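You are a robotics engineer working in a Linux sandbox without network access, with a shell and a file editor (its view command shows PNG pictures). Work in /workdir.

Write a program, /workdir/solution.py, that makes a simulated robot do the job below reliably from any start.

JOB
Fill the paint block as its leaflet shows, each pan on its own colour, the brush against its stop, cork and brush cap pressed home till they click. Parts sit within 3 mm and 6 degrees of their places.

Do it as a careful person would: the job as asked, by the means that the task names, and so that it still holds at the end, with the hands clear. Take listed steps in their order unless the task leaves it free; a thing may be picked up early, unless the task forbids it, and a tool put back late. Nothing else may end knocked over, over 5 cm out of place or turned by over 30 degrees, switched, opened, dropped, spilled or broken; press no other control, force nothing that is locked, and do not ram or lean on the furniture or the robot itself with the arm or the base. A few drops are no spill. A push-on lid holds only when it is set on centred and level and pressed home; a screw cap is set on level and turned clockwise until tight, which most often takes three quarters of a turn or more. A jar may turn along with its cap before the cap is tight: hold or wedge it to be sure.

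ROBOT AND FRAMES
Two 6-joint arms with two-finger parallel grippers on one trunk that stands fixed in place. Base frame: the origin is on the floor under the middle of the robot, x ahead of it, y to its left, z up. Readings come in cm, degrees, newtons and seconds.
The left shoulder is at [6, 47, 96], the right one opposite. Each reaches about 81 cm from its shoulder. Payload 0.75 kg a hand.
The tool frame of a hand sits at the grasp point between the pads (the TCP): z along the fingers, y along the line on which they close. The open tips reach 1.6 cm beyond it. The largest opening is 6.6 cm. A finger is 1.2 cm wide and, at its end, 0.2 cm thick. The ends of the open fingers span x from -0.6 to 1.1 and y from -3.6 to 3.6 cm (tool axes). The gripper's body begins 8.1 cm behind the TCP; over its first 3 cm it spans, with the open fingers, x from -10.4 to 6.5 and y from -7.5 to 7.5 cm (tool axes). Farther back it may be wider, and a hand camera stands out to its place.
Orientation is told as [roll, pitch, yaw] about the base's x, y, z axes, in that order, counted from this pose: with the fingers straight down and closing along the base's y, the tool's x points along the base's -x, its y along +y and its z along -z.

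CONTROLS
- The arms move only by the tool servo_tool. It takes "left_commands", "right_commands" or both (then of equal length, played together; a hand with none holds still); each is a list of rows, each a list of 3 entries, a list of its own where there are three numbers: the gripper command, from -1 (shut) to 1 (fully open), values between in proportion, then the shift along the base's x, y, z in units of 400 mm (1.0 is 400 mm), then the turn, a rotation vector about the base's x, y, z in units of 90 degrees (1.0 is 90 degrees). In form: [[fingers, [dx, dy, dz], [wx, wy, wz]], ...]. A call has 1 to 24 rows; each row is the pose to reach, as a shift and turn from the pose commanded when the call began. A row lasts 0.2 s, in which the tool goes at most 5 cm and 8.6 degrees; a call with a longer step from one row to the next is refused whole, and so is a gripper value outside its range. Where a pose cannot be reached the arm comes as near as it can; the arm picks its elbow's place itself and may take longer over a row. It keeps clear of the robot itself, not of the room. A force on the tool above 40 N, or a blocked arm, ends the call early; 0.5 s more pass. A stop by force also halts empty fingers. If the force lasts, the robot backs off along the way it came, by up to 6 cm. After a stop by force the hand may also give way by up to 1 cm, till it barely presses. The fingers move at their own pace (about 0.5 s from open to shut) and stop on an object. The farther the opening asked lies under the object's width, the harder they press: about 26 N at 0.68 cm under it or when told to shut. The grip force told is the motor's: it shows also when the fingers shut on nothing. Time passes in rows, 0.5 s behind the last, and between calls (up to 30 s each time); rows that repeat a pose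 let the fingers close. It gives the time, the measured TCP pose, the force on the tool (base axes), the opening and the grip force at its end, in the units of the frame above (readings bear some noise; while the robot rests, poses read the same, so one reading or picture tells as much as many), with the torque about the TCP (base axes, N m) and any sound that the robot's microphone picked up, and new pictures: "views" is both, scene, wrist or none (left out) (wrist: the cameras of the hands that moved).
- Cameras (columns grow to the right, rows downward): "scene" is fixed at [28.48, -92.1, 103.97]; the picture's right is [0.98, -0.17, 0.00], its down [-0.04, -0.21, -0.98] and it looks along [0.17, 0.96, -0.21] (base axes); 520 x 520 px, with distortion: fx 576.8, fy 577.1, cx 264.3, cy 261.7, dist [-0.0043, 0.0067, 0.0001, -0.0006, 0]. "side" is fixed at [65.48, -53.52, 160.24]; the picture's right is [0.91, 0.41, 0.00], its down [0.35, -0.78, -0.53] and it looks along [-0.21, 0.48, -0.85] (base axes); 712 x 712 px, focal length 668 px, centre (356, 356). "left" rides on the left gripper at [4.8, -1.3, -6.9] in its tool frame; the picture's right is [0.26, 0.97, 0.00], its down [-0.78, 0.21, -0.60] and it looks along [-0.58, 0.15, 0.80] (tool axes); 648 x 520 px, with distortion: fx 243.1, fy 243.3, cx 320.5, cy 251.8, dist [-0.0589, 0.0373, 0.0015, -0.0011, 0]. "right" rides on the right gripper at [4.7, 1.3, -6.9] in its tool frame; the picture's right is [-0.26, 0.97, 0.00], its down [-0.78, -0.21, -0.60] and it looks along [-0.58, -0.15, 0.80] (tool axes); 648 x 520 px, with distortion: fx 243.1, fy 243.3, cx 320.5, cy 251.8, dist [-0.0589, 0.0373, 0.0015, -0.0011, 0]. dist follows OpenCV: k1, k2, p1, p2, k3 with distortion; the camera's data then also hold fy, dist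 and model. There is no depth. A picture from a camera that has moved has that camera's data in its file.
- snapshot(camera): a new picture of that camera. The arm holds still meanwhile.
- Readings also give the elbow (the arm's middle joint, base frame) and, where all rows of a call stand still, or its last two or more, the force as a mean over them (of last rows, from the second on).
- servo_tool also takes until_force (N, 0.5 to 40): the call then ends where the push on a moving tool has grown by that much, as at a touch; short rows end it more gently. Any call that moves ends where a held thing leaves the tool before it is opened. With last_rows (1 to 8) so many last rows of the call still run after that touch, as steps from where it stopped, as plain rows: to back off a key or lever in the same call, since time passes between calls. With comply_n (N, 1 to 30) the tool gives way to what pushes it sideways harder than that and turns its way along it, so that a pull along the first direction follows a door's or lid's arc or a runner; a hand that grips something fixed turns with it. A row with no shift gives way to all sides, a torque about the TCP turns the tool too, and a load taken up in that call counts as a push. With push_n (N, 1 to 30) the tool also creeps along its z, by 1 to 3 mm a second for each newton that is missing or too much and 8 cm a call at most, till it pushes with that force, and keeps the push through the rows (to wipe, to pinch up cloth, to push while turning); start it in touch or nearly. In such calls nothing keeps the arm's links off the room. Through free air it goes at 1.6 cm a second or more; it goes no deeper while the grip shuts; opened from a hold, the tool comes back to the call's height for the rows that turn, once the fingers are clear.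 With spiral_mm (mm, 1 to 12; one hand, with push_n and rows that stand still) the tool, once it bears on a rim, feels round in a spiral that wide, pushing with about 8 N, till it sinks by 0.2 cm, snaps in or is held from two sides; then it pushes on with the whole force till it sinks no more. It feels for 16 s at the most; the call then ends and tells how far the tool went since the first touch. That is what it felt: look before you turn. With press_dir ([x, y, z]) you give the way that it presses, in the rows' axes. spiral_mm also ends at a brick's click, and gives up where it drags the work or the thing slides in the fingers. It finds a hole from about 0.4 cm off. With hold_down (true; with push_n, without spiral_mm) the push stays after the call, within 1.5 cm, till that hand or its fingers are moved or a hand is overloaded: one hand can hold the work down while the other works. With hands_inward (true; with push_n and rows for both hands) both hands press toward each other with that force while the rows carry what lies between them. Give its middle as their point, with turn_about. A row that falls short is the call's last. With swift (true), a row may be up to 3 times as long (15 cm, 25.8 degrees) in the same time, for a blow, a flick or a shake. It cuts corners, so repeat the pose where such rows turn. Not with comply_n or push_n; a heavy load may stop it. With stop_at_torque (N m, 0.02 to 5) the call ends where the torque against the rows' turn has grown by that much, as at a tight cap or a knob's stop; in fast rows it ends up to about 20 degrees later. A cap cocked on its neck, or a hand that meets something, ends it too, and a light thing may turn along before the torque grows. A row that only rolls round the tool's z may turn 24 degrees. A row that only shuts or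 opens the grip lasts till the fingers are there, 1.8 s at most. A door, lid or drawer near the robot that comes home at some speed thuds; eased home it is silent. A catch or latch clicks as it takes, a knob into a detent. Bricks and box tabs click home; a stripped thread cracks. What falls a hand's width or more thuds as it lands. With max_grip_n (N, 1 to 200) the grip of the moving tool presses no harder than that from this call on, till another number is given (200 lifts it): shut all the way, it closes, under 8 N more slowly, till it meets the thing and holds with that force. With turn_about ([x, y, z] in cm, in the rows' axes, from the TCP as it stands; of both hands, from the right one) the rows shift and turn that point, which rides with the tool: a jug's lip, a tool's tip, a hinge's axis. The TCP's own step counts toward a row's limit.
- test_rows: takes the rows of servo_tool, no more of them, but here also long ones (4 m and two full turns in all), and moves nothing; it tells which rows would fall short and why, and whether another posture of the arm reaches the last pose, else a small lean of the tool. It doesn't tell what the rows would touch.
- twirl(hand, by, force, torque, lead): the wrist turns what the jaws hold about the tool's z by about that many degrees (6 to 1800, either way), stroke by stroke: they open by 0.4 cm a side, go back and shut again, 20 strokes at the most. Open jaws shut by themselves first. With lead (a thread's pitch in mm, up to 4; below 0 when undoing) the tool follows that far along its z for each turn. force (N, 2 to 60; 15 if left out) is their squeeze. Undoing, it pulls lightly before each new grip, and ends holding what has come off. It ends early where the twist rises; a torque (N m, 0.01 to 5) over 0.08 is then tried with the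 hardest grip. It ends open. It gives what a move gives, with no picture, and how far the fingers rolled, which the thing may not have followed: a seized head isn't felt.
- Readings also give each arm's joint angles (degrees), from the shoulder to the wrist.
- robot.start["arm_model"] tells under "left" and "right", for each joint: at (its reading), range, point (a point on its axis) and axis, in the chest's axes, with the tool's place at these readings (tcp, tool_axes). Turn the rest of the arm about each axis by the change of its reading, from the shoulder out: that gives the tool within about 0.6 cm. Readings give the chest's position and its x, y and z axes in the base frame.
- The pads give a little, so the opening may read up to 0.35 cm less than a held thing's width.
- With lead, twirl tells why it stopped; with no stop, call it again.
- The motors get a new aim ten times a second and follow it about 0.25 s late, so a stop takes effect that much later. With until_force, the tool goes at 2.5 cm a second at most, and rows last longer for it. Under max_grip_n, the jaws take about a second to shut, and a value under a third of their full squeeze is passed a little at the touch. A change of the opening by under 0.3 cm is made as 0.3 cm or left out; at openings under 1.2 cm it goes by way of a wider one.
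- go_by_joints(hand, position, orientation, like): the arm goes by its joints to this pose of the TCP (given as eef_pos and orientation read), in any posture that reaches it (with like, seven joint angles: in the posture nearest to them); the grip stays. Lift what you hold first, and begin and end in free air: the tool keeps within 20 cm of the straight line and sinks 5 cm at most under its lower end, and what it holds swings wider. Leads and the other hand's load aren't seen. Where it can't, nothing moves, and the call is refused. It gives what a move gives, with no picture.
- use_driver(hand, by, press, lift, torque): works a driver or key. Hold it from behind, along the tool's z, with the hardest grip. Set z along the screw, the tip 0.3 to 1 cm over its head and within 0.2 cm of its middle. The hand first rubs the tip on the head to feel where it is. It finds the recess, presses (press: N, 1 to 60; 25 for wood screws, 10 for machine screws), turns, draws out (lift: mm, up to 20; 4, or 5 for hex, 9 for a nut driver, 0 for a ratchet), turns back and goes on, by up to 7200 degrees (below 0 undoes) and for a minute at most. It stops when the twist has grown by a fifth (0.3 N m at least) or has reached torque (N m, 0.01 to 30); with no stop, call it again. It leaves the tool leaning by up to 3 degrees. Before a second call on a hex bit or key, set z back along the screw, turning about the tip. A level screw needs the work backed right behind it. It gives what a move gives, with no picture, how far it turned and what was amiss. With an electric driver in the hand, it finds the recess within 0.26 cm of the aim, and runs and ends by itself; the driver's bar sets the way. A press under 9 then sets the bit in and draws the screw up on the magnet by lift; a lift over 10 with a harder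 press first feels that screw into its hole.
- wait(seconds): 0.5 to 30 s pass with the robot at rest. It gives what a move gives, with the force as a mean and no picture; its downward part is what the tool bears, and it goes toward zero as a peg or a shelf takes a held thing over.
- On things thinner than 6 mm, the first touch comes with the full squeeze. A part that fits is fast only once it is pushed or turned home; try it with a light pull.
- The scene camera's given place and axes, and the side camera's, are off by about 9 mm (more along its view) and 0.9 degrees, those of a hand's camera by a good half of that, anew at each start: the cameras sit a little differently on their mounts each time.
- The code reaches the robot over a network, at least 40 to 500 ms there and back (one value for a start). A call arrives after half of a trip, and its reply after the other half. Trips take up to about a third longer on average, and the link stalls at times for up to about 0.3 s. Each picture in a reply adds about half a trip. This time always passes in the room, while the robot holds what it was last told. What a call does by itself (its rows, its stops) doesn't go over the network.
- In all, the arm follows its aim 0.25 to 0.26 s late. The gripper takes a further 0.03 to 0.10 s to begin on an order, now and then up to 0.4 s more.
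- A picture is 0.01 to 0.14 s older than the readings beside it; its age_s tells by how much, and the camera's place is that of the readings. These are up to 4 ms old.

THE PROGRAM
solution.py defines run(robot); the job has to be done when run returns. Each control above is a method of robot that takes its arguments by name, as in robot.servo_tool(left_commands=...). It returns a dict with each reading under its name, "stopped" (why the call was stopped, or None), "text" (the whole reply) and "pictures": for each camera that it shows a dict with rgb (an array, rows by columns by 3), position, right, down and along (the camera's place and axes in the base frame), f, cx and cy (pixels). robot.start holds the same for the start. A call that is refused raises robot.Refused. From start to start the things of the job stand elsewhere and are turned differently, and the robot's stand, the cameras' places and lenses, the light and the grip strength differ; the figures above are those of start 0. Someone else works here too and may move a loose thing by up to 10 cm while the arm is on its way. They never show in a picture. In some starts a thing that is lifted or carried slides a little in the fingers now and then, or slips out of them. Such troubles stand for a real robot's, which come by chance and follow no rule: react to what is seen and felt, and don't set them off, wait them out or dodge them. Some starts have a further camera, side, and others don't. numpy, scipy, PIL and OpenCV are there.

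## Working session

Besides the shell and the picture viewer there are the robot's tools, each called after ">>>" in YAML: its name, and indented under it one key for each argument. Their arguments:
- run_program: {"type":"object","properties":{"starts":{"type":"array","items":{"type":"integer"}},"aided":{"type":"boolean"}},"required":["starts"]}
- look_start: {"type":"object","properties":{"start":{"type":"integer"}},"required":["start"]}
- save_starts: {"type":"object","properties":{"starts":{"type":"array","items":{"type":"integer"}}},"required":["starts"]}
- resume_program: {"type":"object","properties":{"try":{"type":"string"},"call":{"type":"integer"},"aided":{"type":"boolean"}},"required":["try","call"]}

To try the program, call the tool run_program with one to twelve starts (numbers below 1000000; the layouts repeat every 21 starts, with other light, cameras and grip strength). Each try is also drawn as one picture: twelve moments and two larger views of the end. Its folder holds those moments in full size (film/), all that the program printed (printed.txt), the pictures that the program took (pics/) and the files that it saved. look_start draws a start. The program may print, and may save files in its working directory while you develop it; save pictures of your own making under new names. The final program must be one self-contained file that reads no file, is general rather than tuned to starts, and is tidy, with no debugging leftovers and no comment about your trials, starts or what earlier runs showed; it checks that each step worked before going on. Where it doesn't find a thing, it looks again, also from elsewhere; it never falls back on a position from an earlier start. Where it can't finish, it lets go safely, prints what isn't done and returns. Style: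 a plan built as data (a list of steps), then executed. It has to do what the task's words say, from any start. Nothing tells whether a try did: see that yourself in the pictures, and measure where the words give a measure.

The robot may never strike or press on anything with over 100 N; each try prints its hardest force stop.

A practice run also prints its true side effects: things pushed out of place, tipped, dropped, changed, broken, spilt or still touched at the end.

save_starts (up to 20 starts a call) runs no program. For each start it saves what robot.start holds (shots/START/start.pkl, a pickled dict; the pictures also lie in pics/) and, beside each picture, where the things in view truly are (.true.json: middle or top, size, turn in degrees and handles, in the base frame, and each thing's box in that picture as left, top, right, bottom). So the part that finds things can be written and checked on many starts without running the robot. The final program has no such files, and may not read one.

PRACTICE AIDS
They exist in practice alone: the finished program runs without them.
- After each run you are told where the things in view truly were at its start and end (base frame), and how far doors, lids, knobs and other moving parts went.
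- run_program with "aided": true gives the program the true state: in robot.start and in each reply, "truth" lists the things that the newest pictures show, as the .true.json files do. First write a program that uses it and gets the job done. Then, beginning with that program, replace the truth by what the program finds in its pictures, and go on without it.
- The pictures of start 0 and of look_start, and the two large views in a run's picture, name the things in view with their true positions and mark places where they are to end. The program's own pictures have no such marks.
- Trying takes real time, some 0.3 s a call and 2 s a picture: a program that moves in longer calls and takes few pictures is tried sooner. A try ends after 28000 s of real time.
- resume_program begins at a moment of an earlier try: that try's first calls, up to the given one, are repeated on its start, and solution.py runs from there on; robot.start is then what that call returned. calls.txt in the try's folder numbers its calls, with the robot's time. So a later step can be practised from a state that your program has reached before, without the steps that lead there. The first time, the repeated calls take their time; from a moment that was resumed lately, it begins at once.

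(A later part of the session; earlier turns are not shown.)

```bash
cd /workdir; cat src/h_scene.py
```

```text
# ---------------------------------------------------------------- keeping track of the table

BLOCK_BODY = box_corners((*-BLOCK_HALF, -BLOCK_HEIGHT), (*BLOCK_HALF, 0))
BLOCK_TOP = np.array(list(product(np.arange(-8.5, 9), np.arange(-6.5, 7), [0])))

# Where each hand looks over the table from (x, y, lean in degrees), and where it waits.
LOOKOUTS = {"left": [(39, 28, 10), (50, 28, 30), (49, 6, 30), (39, 6, 10)],
            "right": [(39, -36, 10), (50, -36, 30), (49, -10, 30), (39, -10, 10)]}
PARKING = {"left": (30, 36, 92), "right": (30, -36, 92)}
DROOP = {"pot": 2.2, "cap": 1.5}                        # room under the parts that can hang far out of the fingers
PERCHES = {"cap": (0.65, 1.5, 2.25, 3.1), "brush": (2.25, 3.1), CAPPED: (2.25, 3.1)}   # likely heights on the block


class Scene:
    """What is known of the table, and the arms' ways of looking at it and moving over it."""

    def __init__(self, robot):
        self.arms = self.left, self.right = [Arm(robot, side) for side in LOOKOUTS]
        self.survey = self.bench = None
        self.station = None                             # the place that the block has been drawn to
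        self.mouth_known = False                        # whether the cap's pose has its ends the right way round
        self.loose = {}                                 # poses of the parts that lie about
        self.lost = {}                                  # last poses of the parts that are not where they were
        self.seated = set()                             # names of the parts that are home
        self.stuck = set()                              # names of the parts that could not be set aside

    @property
    def block(self):
        return self.survey.block

    def home(self, name):
        return self.block @ HOMES[name]

    def bodies(self, names=SIZES):
        poses = dict({name: self.home(name) for name in self.seated}, **self.loose)
        return [carry(pose, body_points(name)) for name, pose in poses.items() if name in names]

    def relief(self, *without):
        """The heights of all things over the table, leaving out the named ones."""
        if self.bench is None:
            return np.full(MAP.shape[:2], 2 * CLUTTER, np.float32)
        bodies, clutter = self.bodies(set(SIZES) - set(without)), self.bench.clutter
        if "block" not in without:
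            bodies += [carry(self.block, body) for body in [BLOCK_BODY] + FITTINGS]
        hemmed_in = set(without) & set(self.loose) & (self.stuck | {"brush"})
        if hemmed_in:
            clutter = clutter & (grown(relief_of(self.bodies(hemmed_in)), 4.0) == 0)
        return np.maximum(np.maximum(self.bench.leaflet, clutter * np.float32(CLUTTER)), relief_of(bodies))

    def on_block(self, point, margin=0.0):
        return (abs(carry(inv(self.block), point)[:2]) < BLOCK_HALF + margin).all()

    def by_block(self, name, point, margin=0.0):
        """Whether a part at this point lies on the block or, if it is the cap, near enough to lean on it."""
        return self.on_block(point, margin + 2.6 * (name == "cap"))

    # ------------------------------------------------------------ moving

    def park(self, arm):
        if not arm.parked:
            point = np.array(PARKING[arm.side], float)
            self.travel(arm, tool_at(point, arm.bearing(point), 0.15), alone=False)
            arm.parked = True

    def travel(self, arm, goal, alone=True, look=False):
        """Up, across and down to a pose, as low as the things on the way allow. The other arm leaves first."""
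        if alone:
            self.park(self.right if arm is self.left else self.left)
        relief, start = grown(self.relief(), 0.8), arm.pose
        if norm(gap(start, goal)[:2]) > 5:
            relief = np.maximum(relief, CLUTTER)
        points = hand_points(arm.reading("grip_width") if arm.part else max(arm.width, arm.reading("grip_width")))
        if arm.part:
            body, down = carry(arm.held, body_points(arm.part)), -goal[2, :3] * DROOP.get(arm.part, 0)
            points = np.vstack([points, body, body + down])
        final = arm.chain.posture(goal)
        for level in np.arange(min(start[2, 3], goal[2, 3]), TABLE + 26, 0.75):
            ends = [arm.within_reach(shifted(pose, UP * (level - pose[2, 3]))) if level > pose[2, 3] else pose
                    for pose in (start, goal)]
            first, last = arm.joints_for(ends[0], arm.joints), arm.joints_for(ends[1], final)
            first = arm.joints if ends[0] is start else first
            if first is None or last is None:
                continue
            across = np.linspace(first, last, 2 + int(abs(last - first).max() / np.radians(1.2)))
            if headroom(relief, np.array([arm.pose_at(joints) for joints in across]), points).min() > 0.7:
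                up = [] if ends[0] is start else arm.line(ends[0], 1.2) + [first]
                down = [] if ends[1] is goal else [last] + arm.line(goal, 1.2, last)
                steps = np.ceil((abs(last - first) / np.radians([3.5, 4, 6, 7, 7, 7])).max())
                ease = np.linspace(0, 1, int(steps) + 3)[1:, None]
                across = list(first + (last - first) * (ease + 3 * ease ** 2 - 2 * ease ** 3) / 2)
                return arm.follow(up + across + down, rest=2 if look else 1, look=look)
        raise Trouble(f"the {arm.side} arm has no free way there")

    def view_from(self, arm, point, distance, lean=15, swerve=0):
        """Goes to where the hand's camera sees a point from about this far and this side, and takes a picture."""
        ways = list(product(range(0, 55, 5), range(-45, 46, 15), distance + np.arange(0, 17, 4)))
        tools = np.array([tool_at(point, arm.bearing(point) + np.radians(side), np.radians(pitch))
                          @ frame(origin=(-1, 0, -back)) for pitch, side, back in ways])
        costs = abs(np.array(ways) - (lean, swerve, distance)) @ (1, 0.5, 10)
        best = cheapest(arm, tools, costs, grown(self.relief(), 1.0) + 1, OPEN)[1]
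        if best is None:
            raise Trouble(f"the {arm.side} hand can't get a look there")
        self.travel(arm, tools[best], look=True)
        return hand_view(arm)

    def nearest_arm(self, point):
        return min(self.arms, key=lambda arm: norm(point - arm.chain.shoulder))

    # ------------------------------------------------------------ looking

    def overview(self, arm, shift=(0, 0, 0)):
        """Pictures of the arm's half of the table."""
        views = []
        arm.width = arm.width if arm.part else OPEN
        for x, y, lean in LOOKOUTS[arm.side]:
            tools = (tool_at(np.add((x, y, TABLE + 14.5), shift), 0, pitch) for pitch in np.radians(range(lean, 60, 2)))
            self.travel(arm, next(tool for tool in tools if arm.spare(tool) > 0), look=True)
            if arm.mount is arm.drawn_mount:
                mount, share = find_mount(arm, View(arm.reply["pictures"][arm.side]))
                arm.mount = mount if share > 0.7 else arm.mount
            views.append(hand_view(arm))
        arm.cloth = commonest_colour(views)
        return views

    def look_over(self):
        """Finds the block, learns the arms' errors from it, finds the parts and maps the table."""
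        if self.loose or self.lost or self.seated:
            return
        for arm in self.arms:
            arm.errors = np.zeros_like(arm.errors)
        views = self.overview(self.left) + self.overview(self.right)
        found = search_block(views)
        if found is None:
            views += self.overview(self.right, (-4, 8, 2)) + self.overview(self.left, (-4, -8, 2))
            found = search_block(views)
        if found is None:
            raise Trouble("the block is not in sight")
        self.survey = Survey(self.arms, place_of(found[0].pose @ found[1].pose))
        self.survey.update(*found)
        for view in views:
            if view is not found[0]:
                self.learn_from(view)
        self.map_table(views)
        for arm in (self.right, self.left):
            for distance, lean, swerve in ((15, 10, 0), (11, 30, 30), (10, 10, -30), (12, 30, -15)):
                views.append(self.view_from(arm, self.block[:3, 3], distance, lean, swerve))
                if not self.learn_from(views[-1]):
                    raise Trouble("the block has moved")
        self.map_table(views)
        self.loose = find_parts(views, PARTS, lambda name, point: not self.on_block(point))
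        self.lost = {name: None for name in PARTS if name not in self.loose}
        self.map_table(views)

    def look_again(self):
        """Finds the parts on the table and maps it anew."""
        if self.loose and not any(arm.part for arm in self.arms):
            views = self.overview(self.left) + self.overview(self.right)
            for name in [name for name, pose in self.loose.items() if not self.on_block(pose[:3, 3])]:
                self.lose(name)
            self.recognise(views)
            self.map_table(views)

    def learn_from(self, view):
        """Corrects the arm's errors by the block in a picture. Tells whether the block shows there."""
        settle(view)
        fit = fit_block(view, self.block, slack=2.0)
        if fit.share < 0.85:
            place = np.r_[spot_block(view)[:2], self.survey.place[2]]
            if norm(place - self.survey.place) < 8:
                fit = fit_block(view, block_at(place), slack=2.0)
        if fit.share > 0.85 and fit.sought > 160 and not self.survey.update(view, fit):
            raise Trouble("the block has moved")
        return fit.loose_share > 0.8

    def map_table(self, views):
        for view in views:
            settle(view)
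            read_colours(view)
        self.bench = Bench(views, [carry(self.block, BLOCK_BODY)] + self.bodies(set(PARTS) - {"brush"}))

    def hiding(self, view):
        """A mask of the parts that may hide some of the block."""
        arm, bodies = view.arm, self.bodies({"pot", "cork", *RODS} & self.seated)
        bodies += [carry(pose, body_points(name, 0.4)) for name, pose in self.loose.items()
                   if self.on_block(pose[:3, 3])]
        if arm.part:
            bodies.append(carry(view.tool @ arm.held, body_points(arm.part, 0.3)))
        return view.cover([carry(inv(view.pose), body) for body in bodies])

    def track_block(self, view, slack=1.0):
        """Follows the block in a picture. Gives its pose as seen from there, or None if it doesn't show."""
        fit = fit_block(view, self.block, self.seated, self.hiding(view), slack)
        if fit.sought < 45 * slack ** 2 or fit.loose_share < 0.7 or tilt(view.pose @ fit.pose) > 0.12:
            return None
        if not (self.survey.update(view, fit, 0.3 * slack ** 2) or self.survey.update(view, fit, 3.0)):
            return None
        expected, spread = inv(view.pose) @ self.block, np.diag([0.25] * 3 + [0.012] * 3) ** 2
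        return view.pose @ nudged(expected, spread @ inv(spread + 4 * fit.covariance) @ gap(expected, fit.pose))

    def find_block(self, arm):
        """Looks for the block around where it was, then all over the table."""
        def pictures():
            for distance, swerve in ((15, 0), (19, 30), (19, -30)):
                yield [self.view_from(arm, self.block[:3, 3], distance, 20, swerve)]
            for each in self.arms:
                yield self.overview(each)

        for views in pictures():
            if self.track_block(views[0], slack=2.0) is not None:
                return
            found = search_block(views, self.seated)
            if found:
                self.survey.place = place_of(found[0].pose @ found[1].pose)
                self.survey.loosen(3.0)
                if self.survey.update(*found):
                    return
        raise Trouble("the block is not in sight")

    def look(self, arm):
        """Takes in the picture of the arm's last reply: where the block is, and whether any part has gone."""
        view = hand_view(arm)
        view.block = self.track_block(view)
        read_colours(view)
        pixels = view.pixels(carry(self.block, BLOCK_TOP))
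        if view.block is None and sample(view.bare, pixels)[view.clear(pixels)].sum() > 12:
            raise Trouble("the block has moved")
        for name, pose in list(self.loose.items()):
            if shows(view, name, pose) and not self.on_block(pose[:3, 3], 3.0):
                image = view.cover([carry(inv(view.pose) @ pose, body_points(name, 0.3))], 0) > view.hidden
                if view.bare[image].mean() > 0.9:
                    self.lose(name)
        return view

    def lose(self, name):
        self.lost[name] = self.loose.pop(name)

    def unseat(self, name):
        self.seated.remove(name)
        self.loose[name] = self.home(name)

    def taken(self, name, point):
        """Whether what lies at this point must be something else than a lost part."""
        last, others = self.lost[name], [*self.loose.values(), *map(self.home, self.seated)]
        foreign = last is not None and norm(point[:2] - last[:2, 3]) > 13 and self.bench.clutter[cells(point)]
        occupied = any(norm(point[:2] - pose[:2, 3]) < 2 for pose in others)
        return foreign or occupied or self.bench.leaflet[cells(point)] > 2

    def fit_on_block(self, view, name, pose):
        """A part fitted as it lies on the block. The cap may lean on its edge or lie in the dish."""
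        if name != "cap":
            return fit_seated(view, name, pose)
        floor = relief_of([carry(self.block, BLOCK_BODY)] + self.bodies(set(SIZES) - set(RODS)))
        floor[norm(MAP - self.home("dish")[:3, 3], axis=-1) < 2.1] = DISH_FLOOR
        return fit_perched(view, pose, floor)

    def find_on_block(self, views, name):
        """The pose of a lost part that has come to lie on the block or against it, or None."""
        def free(pose):
            return (pose is not None and self.by_block(name, pose[:3, 3], 1.0)
                    and all(norm(gap(pose, self.home(other))[:3]) > 1.2 for other in self.seated))

        def agreement(fit):
            others = [self.fit_on_block(view, name, fit.world) for view in views if shows(view, name, fit.world)]
            return np.mean([fit.merit] + [other.merit - norm(gap(fit.world, other.world)[:3]) for other in others])

        fits = []
        for view in views:
            poses = [pose for height in PERCHES.get(name, (1.1, 2.2)) for pose in spot_part(view, name, TABLE + height)]
            fits += [self.fit_on_block(view, name, pose) for pose in [self.lost[name]] + poses if free(pose)]
        fits = [fit for fit in fits if free(fit.world) and min(fit.shown, fit.loose_share) > 0.8 and fit.merit > 0.45]
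        return max(fits, key=agreement).world if fits else None

    def recognise(self, views):
        """Looks for the lost parts in these pictures."""
        def vacant(name, point):
            return not (self.by_block(name, point) or self.taken(name, point))

        for view in views:
            read_colours(view)
        found = find_parts(views, list(self.lost), vacant)
        for name in list(self.lost):
            pose = found[name] if name in found else self.find_on_block(views, name)
            if name in found and name not in RODS and fallen(views, name, self.floor_under(pose[:3, 3])) is not None:
                continue
            if pose is not None:
                self.loose[name] = pose
                self.mouth_known &= name != "cap"
                del self.lost[name]

    def floor_under(self, point):
        return np.r_[point[:2], TABLE + BLOCK_HEIGHT * self.on_block(point)]

    def find_fallen(self, views, name):
        """The pose of a lost round part that has fallen over, as two closer pictures show it; else None."""
        points = [self.floor_under(pose[:3, 3]) for view in views for colour in outer_colours(name)
                  for pose in spot_part(view, name, TABLE, colour)]
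        fits = [fit_resting(views, name, point) for k, point in enumerate(points)
                if all(norm(point - other) > 1.5 for other in points[:k])]
        fits = [(merit, middle(name, pose)) for merit, pose in fits if merit > 0.5]
        points = [point for _, point in sorted(fits, key=lambda fit: -fit[0]) if not self.taken(name, point)]
        if not points:
            return None
        arm, close = self.nearest_arm(points[0]), []
        arm.width = OPEN
        for swerve in (-45, 45):
            self.view_from(arm, points[0], 8, 25, swerve)
            close.append(self.look(arm))
        self.recognise(close)
        return fallen(close, name, self.floor_under(points[0])) if name in self.lost else None

    def search(self):
        """Looks for lost parts around where they were, then all over the table.

        Gives the name and the pose of one that has fallen over, or None when all are found.
        """
        def pictures():
            for pose in [pose for pose in self.lost.values() if pose is not None]:
                arm = self.nearest_arm(pose[:3, 3])
                arm.width = OPEN
                yield [self.view_from(arm, pose[:3, 3] + along(arm.bearing(pose[:3, 3])) * ahead, 15, lean)
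                       for ahead, lean in ((2, 25), (-4, 5))]
            for shift in ((0, 0, 0), (-5, 7, -3)):
                for arm in sorted(self.arms, key=lambda arm: arm.parked):
                    yield self.overview(arm, shift)

        for views in pictures() if self.lost else ():
            self.recognise(views)
            for name in [name for name in self.lost if name not in RODS]:
                pose = self.find_fallen(views, name) if name in self.lost else None
                if pose is not None:
                    return name, pose
            if not self.lost:
                return None
        if self.lost:
            raise Trouble(f"not in sight: {', '.join(self.lost)}")
```

```bash
cd /workdir; cat src/i_hands.py
```

```text
# ---------------------------------------------------------------- picking up and putting down

GRIP_HEIGHTS = dict({name: 0.95 for name in PAINT}, dish=1.0, pot=1.1, cork=1.35)   # of the tips over a part's foot
# Where along a rod it is held, the hand's bearing, and its best lean in degrees.
ROD_GRIPS = {"brush": (-0.6, np.pi, 15), CAPPED: (-0.6, np.pi, 15), "cap": (1.45, 0.0, 0)}
STEEPEST = 33                                           # the tool's greatest lean at a well, degrees
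LANDINGS = {0: 0, 12: 4, 25: 12, 90: 70}                # the cost of letting go of a fallen part at each tilt
TIPPING_ROOM = 2.3                                      # the reach that it takes to tip a part into its well
WIDE, NARROW = 1.6, 1.0                                 # the fingers' play round a part that lies free, or hemmed in
ACROSS = tool_at((0, 0, 0), 0, 0)                       # a hold across a part


def span(name, hold=ACROSS):
    """How far a part keeps the fingers apart in a hold: by its diameter or, if held by its ends, by its length."""
    radius, length = SIZES[name]
    return length if name in RODS and abs(hold[0, 1]) > 0.7 else 2 * radius


def spans(arm, name, hold=ACROSS):
    """Whether the shut fingers stand as far apart as they do on this part."""
    return abs(arm.reading("grip_width") + 0.13 - span(name, hold)) < 0.35


def open_for(name, hold=ACROSS, play=WIDE):
    return min(span(name, hold) + play, OPEN)


def holds_for(name, steepest):
    """Ways to hold a part, the best first: a cost and the tool's pose in the part's frame."""
    if name in RODS:
        x, bearing, best = ROD_GRIPS[name]
        return [(abs(lean - best), tool_at((x, 0, -0.38), bearing, np.radians(lean)))
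                for lean in sorted(range(-15, steepest, 5), key=lambda lean: abs(lean - best))]
    return [(lean, tool_at(GRIP_HEIGHTS[name] * UP, 0, np.radians(lean))) for lean in range(9, steepest + 1, 3)]


def tight_holds(name):
    """Sets of holds for a rod that is hemmed in, with costs: across it anywhere, and the cap by its ends."""
    places = np.arange(-1.5, 1.6, 0.25) if name == "cap" else np.arange(-5.5, 3.6, 0.5)
    kinds = [([(x, 0, -0.35) for x in places], (0, 180)), ([(0, y, -0.25) for y in (-0.4, 0, 0.4)], (90, -90))]
    for tips, bearings in kinds[:1 + (name == "cap")]:
        ways = list(product(tips, np.radians(bearings), np.radians(range(-45, 46, 15))))
        yield np.array([tool_at(*way) for way in ways]), np.array([2 * norm(tip) for tip, _, _ in ways])


def middle(name, pose):
    return carry(pose, UP * (0 if name in RODS else SIZES[name][1] / 2))


def squared(name, pose, yaw):
    """The level pose with this yaw and the same middle."""
    return flat(*(middle(name, pose) - middle(name, np.eye(4))), yaw)


def slipped(name, held):
    """Poses in the tool's frame to which a held part may have slid or swung, each with how unlikely it is."""
    depth = 0 if name in RODS else SIZES[name][1] - carry(inv(held), TIP)[2]
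    for swung in range(-60, 61, 10) if name in RODS else (-20, 0, 20):
        pivot = frame(turn(LEFT * np.radians(swung)), TIP) @ frame(origin=-TIP)
        for ahead in (-0.7, 0, 0.7):
            for down in np.arange(0, max(depth, 0) + 0.3, 0.6):
                slid = shifted(held, ahead * AHEAD - down * held[:3, 2])
                yield 0.002 * abs(swung) + 0.05 * abs(ahead) + 0.02 * down, pivot @ slid


def slant(tools):
    """A cost for each of the tool's poses that grows with its lean, and with one finger's standing lower."""
    leans = np.degrees(np.arccos(np.clip(-tools[:, 2, 2], -1, 1)))
    return np.where(leans < 54, leans ** 2 / 200 + 150 * tools[:, 2, 1] ** 2, np.inf)


def way_to(arm, name, pose, hold, relief, reserve=0.0):
    """Of the poses that come to the same for a part, the one that suits the arm best with this hold, and its cost."""
    if name in RODS:
        angles = np.arange(-15, 16, 5)
        poses = [squared(name, pose, heading(pose[:3, 0])) @ frame(turn(AHEAD * a)) for a in np.radians(angles)]
    else:
        angles = np.arange(-90, 91, 10)
        poses = [squared(name, pose, arm.bearing(pose[:3, 3]) + a) for a in np.radians(angles)]
    costs = abs(angles) * (2.0 if name in RODS else 0.15)
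    cost, best = cheapest(arm, np.array(poses) @ hold, costs, relief, open_for(name, hold), reserve)
    return cost, None if best is None else poses[best]


class Hands(Scene):
    """Takes parts up, carries them and sets them down."""

    def takers(self, name):
        return [self.right] if name in RODS else self.arms

    def berth(self, name):
        """A part's home, the relief that the hand has to clear there, and the reach that it needs to spare."""
        if name in RODS:
            return self.home(name), self.relief("block", *RODS), 0.0
        return self.home(name), self.relief(name, *["pot"] * (name == "cork")), TIPPING_ROOM

    def grasps(self, arm, name, berth, steepest, reserve):
        """The best grasp that also serves at the berth: cost, arm, the part's pose and the hold on it."""
        relief, best = self.relief(name), (np.inf, arm, None, None)
        for cost, hold in holds_for(name, steepest):
            if cost < best[0]:
                there = way_to(arm, name, berth[0], hold, *berth[1:])[0]
                if there < np.inf:
                    here, pose = way_to(arm, name, self.loose[name], hold, relief, reserve)
                    best = min(best, (cost + there + here, arm, pose, hold), key=lambda grasp: grasp[0])
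        return best

    def fetch(self, name):
        """Takes a part in a hold that can also put it home; one that lies badly for that is first set aside."""
        if any(arm.part for arm in self.arms):
            raise Trouble("a hand is not free")
        for _ in range(10):
            self.find_lost()
            if name == "cap" and self.by_block(name, self.loose[name][:3, 3]):
                self.free_rod(name)
                continue
            if name == "cap" and not self.mouth_known:
                self.find_mouth()
                continue
            berth = self.berth(name)
            cost, arm, pose, hold = min((self.grasps(arm, name, berth, STEEPEST, 0.2) for arm in self.takers(name)),
                                        key=lambda grasp: grasp[0] + 3 * grasp[1].parked)
            if cost == np.inf:
                self.set_aside(name, self.block)
            elif self.pick(arm, name, pose, hold):
                return arm
        raise Trouble(f"the {name} can't be taken in a way that serves")

    def find_lost(self):
        """Finds the lost parts, and stands up those that have fallen over."""
        for _ in range(6):
            toppled = self.search()
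            if toppled is None:
                return
            self.turn_up(*toppled)
        raise Trouble("a fallen part doesn't come upright")

    def turnings(self, arm, name, pose):
        """Ways to take a fallen part across its middle and set it down better: cost, arm, hold and both poses."""
        relief, opening = self.relief(), open_for(name)
        starts = np.array([pose @ flat(0, 0, 0, spin) for spin in np.radians(range(0, 360, 15))])
        spots = [spot[:3, 3] for _, spot in self.free_spots(arm, name, arm.chain.shoulder, self.block)]
        ways = list(product(spots, range(0, 360, 30), LANDINGS, (1, -1)))
        ends = np.array([resting(name, spot, arm.bearing(spot) + np.radians(side), sign * np.radians(tipped))
                         for spot, side, tipped, sign in ways])
        # If it has to lie on its side once more, its top had best point toward the arm.
        costs = np.array([LANDINGS[tipped] + 25 * (tipped == 90) * sign * np.cos(np.radians(side))
                          for _, side, tipped, sign in ways])
        for lean in np.radians(range(-180, 180, 5)) if ways else ():
            hold = tool_at(UP * (1.5 if name == "cork" else SIZES[name][1] / 2), 0, lean) @ flat(0, 0, 0.3)
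            here, start = cheapest(arm, starts @ hold, slant(starts @ hold), relief, opening)
            if here < np.inf:
                there, end = cheapest(arm, ends @ hold, costs + slant(ends @ hold), relief, opening, 0.5)
                if there < np.inf:
                    yield here + there, arm, hold, starts[start], ends[end]

    def turn_up(self, name, pose):
        """Brings a fallen part upright, or as much nearer to that as one hold allows."""
        self.lost[name] = pose
        options = [option for arm in self.arms for option in self.turnings(arm, name, pose)]
        if not options:
            self.bench.clutter &= norm(MAP - self.floor_under(middle(name, pose)), axis=-1) > 5
            raise Trouble(f"the fallen {name} is out of reach")
        _, arm, hold, start, end = min(options, key=lambda option: option[0])
        arm.width = open_for(name)
        self.travel(arm, shifted(start @ hold, UP * (SIZES[name][0] + 2.5)))
        arm.descend(start @ hold, SIZES[name][0])
        arm.grip(0)
        if not spans(arm, name):
            raise Trouble(f"the fallen {name} is not between the fingers")
        hold = inv(start) @ arm.pose
        arm.lift(6)
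        self.travel(arm, shifted(end @ hold, UP * 6))
        arm.move(shifted(end @ hold, UP * 1.0), 0.8)
        arm.move(shifted(end @ hold, UP * -0.15), 0.3, free=False)
        self.lost[name] = end
        arm.grip(open_for(name))
        arm.lift(SIZES[name][1] + 1)

    def find_mouth(self):
        """Looks at an end of the cap from the front; the mouth is the dark one."""
        arm, pose = self.right, self.loose["cap"]
        ways = [(end, side, lean) for end in (0, 180) for side in (-30, -15, 0, 15, 30) for lean in (25, 35)]
        tools = np.array([tool_at(pose[:3, 3], heading(pose[:3, 0]) + np.radians(end + side), np.radians(lean))
                          @ frame(origin=(1.0, 0, -4.5)) for end, side, lean in ways])
        best = cheapest(arm, tools, abs(np.array(ways) - (0, 0, 35)) @ (0, 1, 1), self.relief() + 1, OPEN)[1]
        if best is None:
            return self.set_aside("cap", self.block)
        arm.width = OPEN
        self.travel(arm, tools[best], look=True)
        view = self.look(arm)
        self.sight(view, "cap")
        now = self.loose.get("cap")
        if now is not None and norm(gap(pose, now)[:3]) < 1.5 and abs(now[:3, 0] @ pose[:3, 0]) > 0.95:
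            if (view.pose[:3, 3] - now[:3, 3]) @ now[:3, 0] > 0:
                now = now @ flat(0, 0, 0, np.pi)
            self.loose["cap"] = now if shows_mouth(view, now) else now @ flat(0, 0, 0, np.pi)
            self.mouth_known = True

    def free_spots(self, arm, name, near, block, keep_out=np.False_):
        """Poses on the cloth, with costs, for a part on its way to a block that will stand at `block`."""
        radius = SIZES[name][1] / 2 + 0.3 if name in RODS else SIZES[name][0]
        room = room_in(self.bench.cloth & (self.relief(name) == 0) & ~keep_out) - radius
        home = (block @ HOMES[name])[:3, 3]
        onward = np.min([np.maximum(each.lean_for(MAP) - 12, 0) + 3 * max(each.lean_for(home) - 18, 0)
                         for each in self.takers(name)], axis=0)
        costs = (onward + 0.5 * arm.lean_for(MAP) + 12 * np.maximum(2.6 - room, 0)
                 + 0.3 * norm(MAP - near, axis=-1) + np.where(room < 1.3, np.inf, 0))
        for _ in range(6):
            if costs.min() < np.inf:
                point = MAP[np.unravel_index(costs.argmin(), costs.shape)] + UP * (0.65 if name in RODS else 0)
                yield costs.min(), flat(*point, arm.bearing(point) + (np.pi if name in BRUSHES else 0))
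                costs[norm(MAP - point, axis=-1) < 4] = np.inf

    def set_aside(self, name, block, keep_out=np.False_):
        """Moves a part to a free spot that is easy to reach."""
        options, point = [], self.loose[name][:3, 3]
        for arm in self.arms:
            near = norm(point - arm.chain.shoulder) < SPAN - WRIST[2] + TIP[2]
            for cost, spot in self.free_spots(arm, name, point, block, keep_out) if near else ():
                grasp = self.grasps(arm, name, (spot, self.relief(name), 0.5), 54, -0.8)
                if grasp[0] < np.inf:
                    options.append((cost + grasp[0], *grasp[1:], spot))
                    break
        if options:
            _, arm, pose, hold, spot = min(options, key=lambda option: option[0])
            if self.pick(arm, name, pose, hold):
                self.put_down(arm, [spot])
        elif name in RODS:
            self.free_rod(name)
        else:
            self.stuck.add(name)
            raise Trouble(f"the {name} is out of reach")

    def free_rod(self, name):
        """Takes a rod wherever the fingers can get at it, and lays it in the open."""
        pose, relief, options = self.loose[name], self.relief(name), []
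        if name in self.stuck:
            relief = -grown(-relief, CELL)
        for arm, (holds, costs) in product(self.arms, tight_holds(name)):
            tools, opening = pose @ holds, open_for(name, holds[0], NARROW)
            cost, best = cheapest(arm, tools, costs + slant(tools), relief, opening, -0.8)
            if best is not None:
                options.append((cost + 3 * arm.parked, arm, holds[best]))
        if not options:
            self.stuck.add(name)
            raise Trouble(f"the fingers can't get at the {name}")
        _, arm, hold = min(options, key=lambda option: option[0])
        if self.pick(arm, name, pose, hold, NARROW):
            self.empty(arm)

    def sight(self, view, name):
        """Fits a loose part anew in a close picture; one that is not there counts as lost."""
        if name in self.loose:
            pose = self.loose[name]
            raised = self.by_block(name, pose[:3, 3])
            fit = self.fit_on_block(view, name, pose) if raised else fit_lying(view, name, pose, 1.2)
            self.loose[name] = fit.world
            if fit.merit < 0.3 and fit.share * fit.shown * colour_merit(view, name, fit.world) < 0.75:
                self.loose[name] = pose
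                self.lose(name)
        if self.lost:
            self.recognise([view])

    def pick(self, arm, name, pose, hold, play=WIDE):
        """Takes a part that lies at about this pose. Tells False if a last look shows that it lies elsewhere."""
        height = 1.8 if name in RODS else SIZES[name][1]
        arm.width = open_for(name, hold, play)
        self.travel(arm, shifted(pose @ hold, UP * (height + 1.5)), look=True)
        before = self.loose[name]
        self.sight(self.look(arm), name)
        if self.lost:
            return False
        now = self.loose[name]
        shift = middle(name, now) - middle(name, before)
        yaw = wrap(heading(now[:3, 0]) - heading(before[:3, 0])) if name in RODS else 0.0
        if norm(shift) > 1.2 or abs(yaw) > 0.2:
            return False
        pose = nudged(pose, np.r_[shift, 0, 0, yaw])
        arm.descend(pose @ hold, height - 0.6)
        self.clasp(arm, name, pose)
        return True

    def clasp(self, arm, name, pose):
        """Shuts the fingers on a part that lies between them."""
        arm.grip(0)
        if not spans(arm, name, inv(pose) @ arm.pose):
            raise Trouble(f"the {name} is not between the fingers")
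        arm.part, arm.held = name, inv(arm.pose) @ pose
        arm.held[1, 3] = 0
        arm.hold = inv(arm.held)
        del self.loose[name]

    def release(self, arm, play):
        """Opens the fingers by so much."""
        name, arm.part = arm.part, None
        self.loose[name] = arm.pose @ arm.held
        arm.grip(open_for(name, arm.hold, play))

    def feel(self, view):
        """Fits the held part anew, since it may slide or swing in the fingers. Tells whether it still sits well."""
        arm, name = view.arm, view.arm.part
        if not spans(arm, name, arm.hold):
            raise Trouble(f"the {name} has slipped")
        turns, axes = np.array([1.5, 8, 1.5]), view.tool[:3, :3]
        if name in RODS:
            turns, axes = np.array([0.01, 0.7 if name == "cap" else 2, 1.5]), None
        for slips, freedom in (([(0, arm.held)], turns), (slipped(name, arm.held), turns * (4, 2, 1))):
            fits = [(fit_part(view, name, view.tool @ held, [0.4, 0.06, 0.16], freedom, [0.4, 0, 0.4], axes), doubt)
                    for doubt, held in slips]
            fit, doubt = max(fits, key=lambda pair: pair[0].share - pair[1])
            if fit.share - doubt > (0.72 if name == "cap" else 0.5 if name in RODS else 0.58):
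                arm.held = inv(view.tool) @ fit.world
                slip = gap(inv(arm.hold), arm.held)
                return norm(slip[:3]) < 0.9 and norm(slip[3:]) < np.radians(9)
        return False

    def let_go(self, arm):
        """Opens the fingers, lifts them and takes a picture of the part."""
        name = arm.part
        if name in RODS:
            press({arm: np.zeros(3)})
        self.release(arm, 0.9 if name in BRUSHES else 1.3)
        arm.lift(3.5 if name in RODS else SIZES[name][1] + 1, look=True)

    def put_down(self, arm, spots):
        """Sets the held part down on the first of these spots that the hand can get to. A rod may hang aslant."""
        def hold():
            return arm.hold if name in RODS else inv(arm.held)

        name, relief = arm.part, self.relief()
        turns = [flat(0, 0, 0, yaw) for yaw in np.radians((0, 45, -45, 90, -90, 135, -135, 180))]
        poses = (way_to(arm, name, spot @ turned, hold(), relief, -0.4)[1] for spot in spots for turned in turns)
        pose = next((pose for pose in poses if pose is not None), None)
        if pose is None:
            raise Trouble(f"there is no room to put the {name} down")
        self.travel(arm, shifted(pose @ hold(), UP * (1.2 + DROOP.get(name, 0))), look=True)
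        felt = self.feel(self.look(arm))
        lowest = carry(pose @ hold() @ arm.held, body_points(name))[:, 2].min()
        goal = arm.within_reach(shifted(pose @ hold(), UP * (TABLE - 0.1 - lowest)))
        arm.move(goal, 0.3, free=False)
        if felt and gap(goal, arm.pose)[2] > 0.75:
            self.bench.cloth &= norm(MAP - pose[:3, 3], axis=-1) > 5
            raise Trouble(f"something lies where the {name} was to be put down")
        self.let_go(arm)
        self.sight(self.look(arm), name)

    def empty(self, arm):
        """Sets down what the hand holds, on a free spot near it."""
        if arm.part:
            self.put_down(arm, (spot for _, spot in self.free_spots(arm, arm.part, arm.pose[:3, 3], self.block)))

    def recover(self):
        """After a trouble: frees and lifts the hands, makes sure of the block, and sets down what is still held."""
        busy = [arm for arm in self.arms if not arm.parked]
        for arm in busy:
            if arm.part and not spans(arm, arm.part, arm.hold):
                self.lost[arm.part], arm.part = arm.pose @ arm.held, None
            if not arm.part and arm.width == 0 and arm.reading("grip_width") > 0.5:
                arm.grip(arm.reading("grip_width") + 1.3)
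            arm.lift(2.5)
        if self.loose or self.lost or self.seated:
            arm = max(self.arms, key=lambda arm: (arm.part is not None, arm in busy, arm is self.right))
            self.find_block(arm)
            self.empty(arm)
```

```bash
cd /workdir; cat src/j_block.py src/k_job.py src/l_run.py
```

```text
# ---------------------------------------------------------------- drawing the block within easy reach

STEADY = np.array([-8.4, BED, 0.0])                     # where the left hand holds the block down
WALLS = [(np.array(WELLS[a][:2]), np.array(WELLS[b][:2]), {a, b}) for a in PAINT for b in PAINT
         if 0 < norm(np.subtract(WELLS[a], WELLS[b])) < 6.5]


def beyond_block(places, points):
    """How far points lie outside the block when it stands at these places."""
    offsets = points[:, 0] + 1j * points[:, 1] - (places[..., :1] + 1j * places[..., 1:2])
    offsets = offsets * np.exp(-1j * places[..., 2:])
    return np.hypot(np.maximum(abs(offsets.real) - BLOCK_HALF[0], 0), np.maximum(abs(offsets.imag) - BLOCK_HALF[1], 0))


def extent(step):
    """How far a step of the block's place moves its edge."""
    return norm(step[..., :2], axis=-1) + 12 * abs(step[..., 2])


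def routes_from(place, front):
    """Routes of two straight legs to places where the brush's bed faces the robot: start, corner and end."""
    yaw = np.clip(wrap(place[2] + np.pi / 2), -0.17, 0.17) - np.pi / 2
    yaw = place[2] + wrap(yaw - place[2])
    ends = np.array([(*place[:2], yaw), *product(front + np.arange(9.5, 22, 1.5), range(-16, 9, 2), [yaw])])
    shares = np.array(list(product((0, 0.5, 1), repeat=3)))
    corners = place + shares * (ends[:, None] - place)
    return np.stack(np.broadcast_arrays(place, corners, ends[:, None]), 2)


def course(routes):
    return np.concatenate([np.linspace(routes[..., k, :], routes[..., k + 1, :], 8, axis=-2) for k in (0, 1)], -2)


class Dragging(Hands):
    """The far wells are at the edge of the arms' reach, so the block is drawn nearer before it is filled."""

    def efforts(self, ends):
        """For each place of the block: the work with each round part if it is left or set aside, and the rest."""
        def lean(arm, point):
            return arm.lean_for(np.array([carry(block_at(end), point) for end in ends]))

        left, aside = {}, {}
        for name in set(GRIP_HEIGHTS) & set(self.loose):
            leans = np.array([lean(arm, HOMES[name][:3, 3]) for arm in self.arms])
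            strain = 0.04 * np.maximum(leans - 10, 0) + 0.5 * np.maximum(leans - 20, 0)
            far = np.array([[arm.lean_for(self.loose[name][:3, 3]) > STEEPEST - 3] for arm in self.arms])
            left[name], aside[name] = (strain + far).min(0), strain.min(0) + 1
        rest = sum(0.5 * np.maximum(lean(arm, point) - most, 0) for arm, point, most in (
            (self.right, HOMES["brush"][:3, 3], 12), (self.right, (3, BED, 0), 0), (self.left, STEADY, 28)))
        return left, aside, rest

    def best_route(self):
        """The route that makes the least work in all, and the parts that stand in its way."""
        place = self.survey.place
        routes = routes_from(place, self.bench.front)
        places = course(routes)
        fixed = (self.relief("block", *(set(SIZES) - {"brush"})) > 0).astype(np.uint8)
        border = MAP[fixed > cv2.erode(fixed, disc(CELL))][::4]
        border = border[norm(border[:, :2] - (place[:2] + (self.bench.front + 12, 0)) / 2, axis=1) < 30]
        room = np.array([beyond_block(each, border).min(-1) for each in places])
        left, aside, rest = self.efforts(routes[:, 0, 2])
        legs = extent(np.diff(routes, axis=2))
        costs = (rest[:, None] + (0.02 * legs + 0.5 * (legs > 1.0)).sum(-1)
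                 + 10 * np.maximum(np.minimum(room[..., 0], 1.5) - 0.2 - room.min(-1), 0)
                 + 2 * np.maximum(self.bench.front + 9 - places[..., 0].min(-1), 0))
        blocked = {}
        for name in set(self.loose) - {"brush"}:
            radius = 2.2 if name == "cap" else SIZES[name][0]
            clear = beyond_block(places, self.loose[name][None, :2, 3])[..., 0] - radius
            blocked[name] = clear.min(-1) < np.minimum(clear[..., 0] - 0.2, 0.9)
            costs += np.where(blocked[name], *(each.get(name, np.full(len(rest), usual))[:, None]
                                               for each, usual in ((aside, 2), (left, 0))))
            costs += 100 * blocked[name] * (name in self.stuck)
        best = np.unravel_index(costs.argmin(), costs.shape)
        return routes[best], [name for name in blocked if blocked[name][best]]

    def draw_block_near(self):
        if self.station is not None and (extent(self.survey.place - self.station) < 4 or len(self.seated) > 6):
            return
        self.find_lost()
        for _ in range(30):
            route, in_way = self.best_route()
            legs = extent(np.diff(route, axis=0))
            if legs.sum() < 1.5:
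                self.station = self.survey.place
                return
            if in_way:
                swept_over = relief_of([carry(block_at(place), BLOCK_BODY) for place in course(route)])
                name = max(in_way, key=lambda name: abs(self.loose[name][1, 3]) - self.loose[name][0, 3])
                self.set_aside(name, block_at(route[2]), grown(swept_over, 0.5) > 0)
            else:
                self.drag(route[1] if legs[0] > 1.0 else route[2])
            self.find_lost()
        raise Trouble("the block doesn't come near")

    def best_stroke(self, goal):
        """The pinch of a wall between two wells that takes the block farthest: arm, hold, opening and end place."""
        places = np.linspace(self.survey.place, goal, 9)
        blocks, relief, strokes = np.array([block_at(place) for place in places]), self.relief("block"), []
        for a, b, names in WALLS:
            for lean in range(-10, 41, 10) if not names & self.seated else ():
                hold = tool_at(np.r_[(a + b) / 2, -0.3], heading(b - a) - np.pi / 2, np.radians(lean))
                tools = blocks @ hold
                crowded = crowding(shifted(tools, UP * 0.3), relief, norm(b - a))
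                for arm in self.arms:
                    good = (arm.spare(tools) > 0.6) & (crowded < 10)
                    last = np.argmin(np.r_[good, False]) - 1
                    if last > 0:
                        cost = 0.05 * abs(lean) + 0.1 * norm(a + b) + 0.5 * arm.parked - 0.3 * norm(b - a) - 2 * last
                        strokes.append((cost, arm, hold, norm(b - a) - 0.1, tools[:last + 1], places[last]))
        for _, arm, hold, opening, tools, end in sorted(strokes, key=lambda stroke: stroke[0]):
            joints = [arm.joints_for(tool) for tool in tools]
            if all(each is not None for each in joints) and abs(np.diff(joints, axis=0)).max() < 0.5:
                return arm, hold, opening, end
        raise Trouble("the block can't be pinched")

    def drag(self, goal):
        """One stroke toward a place."""
        arm, hold, arm.width, end = self.best_stroke(goal)
        before = self.survey.place
        self.travel(arm, shifted(self.block @ hold, UP * 4), look=True)
        if self.look(arm).block is None:
            self.find_block(arm)
            return
        if self.lost or extent(self.survey.place - before) > 2:
            return
        arm.descend(self.block @ hold, 0.8)
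        wall = arm.width + 0.1 - 2.9
        if abs(arm.grip(0) - wall) > 0.4:
            raise Trouble("the block's wall is not between the fingers")
        hold = inv(self.block) @ arm.pose
        count = int(extent(end - self.survey.place) / 0.7) + 2
        try:
            arm.follow(arm.through([block_at(place) @ hold for place in np.linspace(self.survey.place, end, count)]),
                       rest=2, free=False)
        finally:
            self.survey.place = place_of(arm.pose @ inv(hold))
            self.survey.loosen(2.0)
        press({arm: np.zeros(3)})
        arm.grip(wall + 2)
        arm.lift(5, look=True)
        if self.track_block(hand_view(arm), slack=2.0) is None:
            self.find_block(arm)
# ---------------------------------------------------------------- the steps of the job

def way_in(name):
    """A round part's way home in three moves, each a list of (ahead, up, tipped in degrees) from its home.

    It comes tipped, so that its low edge dips into the well and is led to the middle by the well's far wall.
    """
    if name == "cork":
        return [(-0.1, 1.36, 5)], [(-0.1 + 0.02 * k, 1.36 - 0.2 * k, 5) for k in range(1, 6)], [(0, -0.04, 0)]
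    low = 0.1 * SIZES[name][0]
    slide = zip(*[np.interp(range(9), [0, 3, 8], knots) for knots in ([-0.3, -0.28, 0.12], [0.9 + low, 0.65, 0.25])])
    return [(-0.3, 1.0 + low, 6)], [(x, z, 6) for x, z in slide], [(-0.1 if name == "pot" else 0, 0.05, 0)]


def offset(ahead, up, tipped=0, aside=0):
    return frame(turn(LEFT * np.radians(tipped)), (ahead, aside, up))


def lies_home(miss):
    ends = carry(miss, [BRUSH_TIP, -BRUSH_TIP]) - [BRUSH_TIP, -BRUSH_TIP]
    return -0.6 < miss[0, 3] < 0.2 and abs(miss[1, 3]) < 0.3 and abs(ends[:, 1]).max() < 0.5 and ends[:, 2].max() < 0.52


class Job(Dragging):
    """The steps. One whose result already holds does nothing."""

    corked = capped = False                             # whether the cork and the cap have clicked

    def bring(self, arm, over):
        """Carries the held part to a pose near its home and looks at both. Gives its home as seen from there."""
        name = arm.part
        for _ in range(3):
            home, relief, reserve = self.berth(name)
            pose = way_to(arm, name, home, inv(arm.held), relief - 0.2, reserve - 1.25)[1]
            if pose is None:
                raise Trouble(f"the {name} can't be put home as it is held")
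            seat = inv(self.block) @ pose
            self.travel(arm, pose @ over @ inv(arm.held), look=True)
            view = self.look(arm)
            if not self.feel(view):
                raise Trouble(f"the {name} sits badly in the fingers")
            if view.block is None:
                self.find_block(arm)
            elif norm(gap(arm.pose @ arm.held, view.block @ seat @ over)[:3]) < 1.2:
                return view.block @ seat
        raise Trouble(f"the {name} doesn't come over its place")

    def guide(self, arm, home, moves, free=False):
        """Leads the held part through poses near its home, one call for each list of them."""
        for move in moves:
            tools = [home @ offset(*point) @ inv(arm.held) for point in move]
            arm.follow(arm.line(tools[0], 0.3) if len(tools) == 1 else arm.through(tools), free=free)

    def insert(self, name):
        """Fetches a round part and lets go of it in its place."""
        arm = self.fetch(name)
        moves = way_in(name)
        home = self.bring(arm, offset(0, moves[0][0][1] + 0.9 + DROOP.get(name, 0) / 2, moves[0][0][2]))
        self.guide(arm, home, moves[:1], free=True)
        self.guide(arm, home, moves[1:])
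        self.let_go(arm)
        return arm

    def inspect(self, arm, name):
        """How a part sits: its pose relative to its home, from the picture just taken or else from a new one."""
        self.loose[name] = self.home(name)
        self.lost.pop(name, None)
        view = self.look(arm)
        if view.block is None:
            self.find_block(arm)
            self.loose[name] = self.home(name)
            self.view_from(arm, middle(name, self.home(name)), 7)
            view = self.look(arm)
        home = (self.block if view.block is None else view.block) @ HOMES[name]
        fit = fit_seated(view, name, home)
        if fit.merit < 0.3:
            self.lose(name)
            raise Trouble(f"the {name} is not in its place")
        self.loose[name] = fit.world
        return inv(home) @ fit.world

    def settle_in(self, name):
        self.seated.add(name)
        del self.loose[name]

    def touch(self, arm, point, alone=True, lean=10):
        """Brings the shut fingertips down to a point."""
        ways = [(pitch, side) for pitch in range(lean - 6, 42, 3) for side in range(-60, 61, 20)]
        tools = np.array([tool_at(point, arm.bearing(point) + side, pitch) for pitch, side in np.radians(ways)])
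        best = cheapest(arm, tools, abs(np.array(ways) - (lean, 0)) @ (1, 0.3), self.relief() - 0.8, 0, 0.5)[1]
        if best is None:
            raise Trouble(f"the {arm.side} fingertips can't get there")
        arm.width = 0
        self.travel(arm, shifted(tools[best], UP * 1.5), alone)
        arm.descend(tools[best], 0.7)

    def seat(self, name):
        """A pan, the dish or the pot goes into its well; if it sticks aslant, its high side is pushed down."""
        if name in self.seated:
            return
        radius, height = SIZES[name]
        arm = self.insert(name)
        for pushes_left in (2, 1, 0):
            miss = self.inspect(arm, name)
            if is_home(miss):
                return self.settle_in(name)
            if not pushes_left or tilt(miss) < 0.04:
                raise Trouble(f"the {name} doesn't sit in its well")
            pose = self.loose[name]
            high = -unit(pose[:3, 2] * (1, 1, 0))
            self.touch(arm, carry(pose, UP * height) + high * (radius / 2 if name in PAINT else radius - 0.15))
            arm.move(shifted(arm.pose, -0.6 * UP - 0.4 * high), 0.2, free=False)
            arm.lift(1.5)
            arm.width = open_for(name)
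            arm.lift(1.5, look=True)

    def cork(self):
        """The cork is set on the pot and pressed till it clicks."""
        if "cork" in self.seated:
            return
        if self.corked:
            arm = self.nearest_arm(self.home("cork")[:3, 3])
        else:
            for each in self.arms:
                each.clicked = False
            arm = self.insert("cork")
            self.inspect(arm, "cork")
        for _ in range(2):
            pose = self.loose.get("cork", self.home("cork"))
            self.touch(arm, carry(pose, UP * (SIZES["cork"][1] - 0.1)) - pose[:3, 2] * (1, 1, 0) * 5)
            for force in (6, 11, 16, 22, 28):
                press({arm: -UP * force})
                self.corked |= arm.clicked
                if self.corked:
                    break
            press({arm: np.zeros(3)})
            arm.lift(1.5)
            arm.width = open_for("cork")
            arm.lift(2.0, look=True)
            if is_home(self.inspect(arm, "cork")) and self.corked:
                return self.settle_in("cork")
        raise Trouble("the cork doesn't click home")

    def lay(self, name):
        """The brush is laid between its pegs and slid against its stop."""
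        if name not in self.loose and name not in self.lost:
            return
        if name in self.loose and lies_home(inv(self.home(name)) @ self.loose[name]):
            self.look_at(self.right, name)
            if lies_home(self.inspect(self.right, name)):
                return self.settle_in(name)
        arm = self.fetch(name)
        home = self.bring(arm, offset(0.6, 1.8))
        arm.reach(home @ offset(0.6, 0.85) @ inv(arm.held), 0.3, 0.22, 3)
        self.guide(arm, home, [[(0.6, 0.15)], [(-0.35, 0.15)], [(-0.35, -0.05)]])
        self.let_go(arm)
        if not lies_home(self.inspect(arm, name)):
            raise Trouble(f"the {name} doesn't lie against its stop")
        self.settle_in(name)

    def face_bristles(self, arm, home):
        """Brings the cap's mouth in front of the brush's tip, by sight. Gives the tip's place from the cap's home."""
        brush = home @ inv(HOMES["cap"]) @ HOMES["brush"]
        tip = carry(inv(home) @ brush, BRUSH_TIP)
        for look, height in enumerate([1.2] + [0.12] * 6):
            arm.move(home @ offset(tip[0] + 2.7, height, 0, tip[1]) @ inv(arm.held), 0.4, look=True)
            view = hand_view(arm)
            fit = fit_part(view, "brush", brush, [0.3, 0.4, 0.05], [0.01, 0.3, 2], [0.6, 0.7, 0],
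                           outline=bristle_outline)
            if fit.share > 0.7 and fit.sought > 16:
                tip = carry(inv(home) @ fit.world, BRUSH_TIP)
            elif look == 0:
                break
            felt, miss = self.feel(view), carry(inv(home) @ arm.pose @ arm.held, CAP_MOUTH) - tip
            if felt and abs(miss[1]) < 0.17 and -0.1 < miss[2] < 0.28:
                return tip
        raise Trouble("the cap doesn't come in front of the bristles")

    def thread(self):
        """The cap takes the bristles in, is lifted over the pegs and left to roll in between them."""
        if "brush" not in self.seated:
            return
        arm = self.fetch("cap")
        home = self.bring(arm, offset(0, 3, 0, 1))
        self.mouth_known = False
        self.unseat("brush")
        x, y, _ = self.face_bristles(arm, home) + 1.55 * AHEAD
        self.guide(arm, home, [[(x, 0.05, 0, y)], [(x - 0.05, 0.7, 0, y / 2)], [(1.8, 0.7)]], free=True)
        self.guide(arm, home, [[(1.7, 0.1)]])
        self.release(arm, 1.0)
        arm.lift(2.5)
        self.seated.add(CAPPED)
        del self.loose["cap"], self.loose["brush"]

    def cap_on_bristles(self, arm):
        """Looks whether the cap lies in line with the brush. Gives its home, and how far it still is from there."""
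        view, home = self.close_look(arm, "cap", 2.5)
        fit = fit_part(view, "cap", home @ offset(1.2, 0), [1.5, 0.3, 0.1], [0.01, 0.7, 3], [1.6, 0.5, 0])
        miss = (inv(home) @ fit.world)[:3, 3]
        if fit.share * colour_merit(view, "cap", fit.world) < 0.4 or not -0.5 < miss[0] < 2.5 or abs(miss[1]) > 0.6:
            self.seated.remove(CAPPED)
            self.loose["brush"], self.lost["cap"] = self.home("brush"), fit.world
            raise Trouble("the cap doesn't lie between its pegs")
        return shifted(home, home[:3, 1] * miss[1] / 2), miss[0]

    def press_cap(self):
        """The cap is held low by its closed end and pressed on till it clicks, while the left hand holds the block."""
        if self.capped:
            return
        arm = self.right
        home, way = self.cap_on_bristles(arm)
        inward, across = -home[:3, 0], home[:3, 1]
        self.touch(self.left, carry(self.block, STEADY), alone=False, lean=30)
        arm.descend(home @ offset(way + 0.2, -0.18) @ holds_for("cap", STEEPEST)[0][1], 0.8)
        arm.grip(0)
        arm.clicked, start = False, carry(arm.pose, TIP)
        anchors = {self.left: self.left.joints, arm: arm.line(shifted(arm.pose, way / 2 * inward), 1.0)[-1]}
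        for force in range(0, 22, 3):
            if not spans(arm, "cap"):
                break
            press({arm: force * (inward + 0.2 * across) - 4 * UP, self.left: -15 * UP - force * inward}, anchors)
            if arm.clicked or norm(carry(arm.pose, TIP) - start - way * inward) > max(way + 0.3, 1.0):
                break
        self.capped = arm.clicked
        press({arm: -2 * UP, self.left: -10 * UP})
        arm.grip(span("cap") + 1.3)
        arm.lift(3.5)
        press({self.left: np.zeros(3)})
        self.left.lift(4)
        if not self.capped:
            raise Trouble("the cap doesn't click home")
        self.unseat(CAPPED)

    def look_at(self, arm, name, height=5.0):
        """Takes a close picture of a part's home."""
        arm.width = open_for(name)
        if name in RODS:
            hold = holds_for(name, STEEPEST)[0][1]
            self.travel(arm, shifted(self.home(name) @ hold, UP * height), look=True)
        else:
            self.view_from(arm, middle(name, self.home(name)), height)

    def close_look(self, arm, name, height):
        """A close picture of a part's home, and that home as seen from there."""
        for _ in range(3):
            self.look_at(arm, name, height)
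            before, view = self.survey.place, self.look(arm)
            if view.block is None:
                self.find_block(arm)
            elif extent(self.survey.place - before) < 1.0:
                return view, view.block @ HOMES[name]
        raise Trouble("the block doesn't show from close by")

    def check(self):
        """A last look at all the parts; one that is not home after all is left to be done again."""
        self.right.width = OPEN
        self.view_from(self.right, self.block[:3, 3], 10)
        view = self.look(self.right)
        for name in sorted(self.seated - {"pot", CAPPED}):
            home = (self.block if view.block is None else view.block) @ HOMES[name]
            fit = fit_seated(view, name, home)
            if fit.merit < 0.3 or not is_home(inv(home) @ fit.world):
                arm = self.nearest_arm(home[:3, 3])
                self.look_at(arm, name)
                self.unseat(name)
                if not is_home(self.inspect(arm, name)):
                    raise Trouble(f"the {name} has come out of its place")
                self.settle_in(name)

    def withdraw(self):
        """Leaves the hands empty and clear of the table."""
        for arm in self.arms:
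            self.empty(arm)
        for arm in self.arms:
            self.park(arm)

    def undone(self):
        """The names of the parts that are not home."""
        home = self.seated | set(RODS if self.capped and CAPPED in self.seated else ())
        return [name for name in PARTS if name not in home]
# ---------------------------------------------------------------- the plan

PLAN = [("look over the table", Job.look_over),
        ("draw the block near", Job.draw_block_near),
        *[(f"seat the {name} pan", Job.seat, name) for name in PAINT],
        ("seat the dish", Job.seat, "dish"),
        ("seat the pot", Job.seat, "pot"),
        ("cork the pot", Job.cork),
        ("lay the brush against its stop", Job.lay, "brush"),
        ("lead the cap over the bristles", Job.thread),
        ("press the cap home", Job.press_cap),
        ("see that the capped brush lies against its stop", Job.lay, CAPPED),
        ("check the filled block", Job.check)]
ATTEMPTS = 6


def attempt(title, action, *arguments):
    """Runs an action and tells whether it went through; whatever stopped it is printed."""
    try:
        action(*arguments)
        return True
    except Exception as trouble:
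        print(f"{title}: {trouble}")
        return False


def run(robot):
    """Works through the plan; after a trouble it makes safe and takes the plan from the top again."""
    job, troubles, step = Job(robot), [0] * len(PLAN), 0
    while step < len(PLAN):
        title, action, *arguments = PLAN[step]
        if attempt(title, action, job, *arguments):
            step += 1
            continue
        attempt("make safe", job.recover)
        troubles[step] += 1
        if troubles[step] == ATTEMPTS:
            break
        if troubles[step] == ATTEMPTS // 2:
            attempt("look over the table again", job.look_again)
        step = 0
    attempt("withdraw", job.withdraw)
    if step < len(PLAN):
        print(f"not done: {PLAN[step][0]}; not in place: {', '.join(job.undone()) or 'nothing'}")
    else:
        print("the paint block is filled")
```

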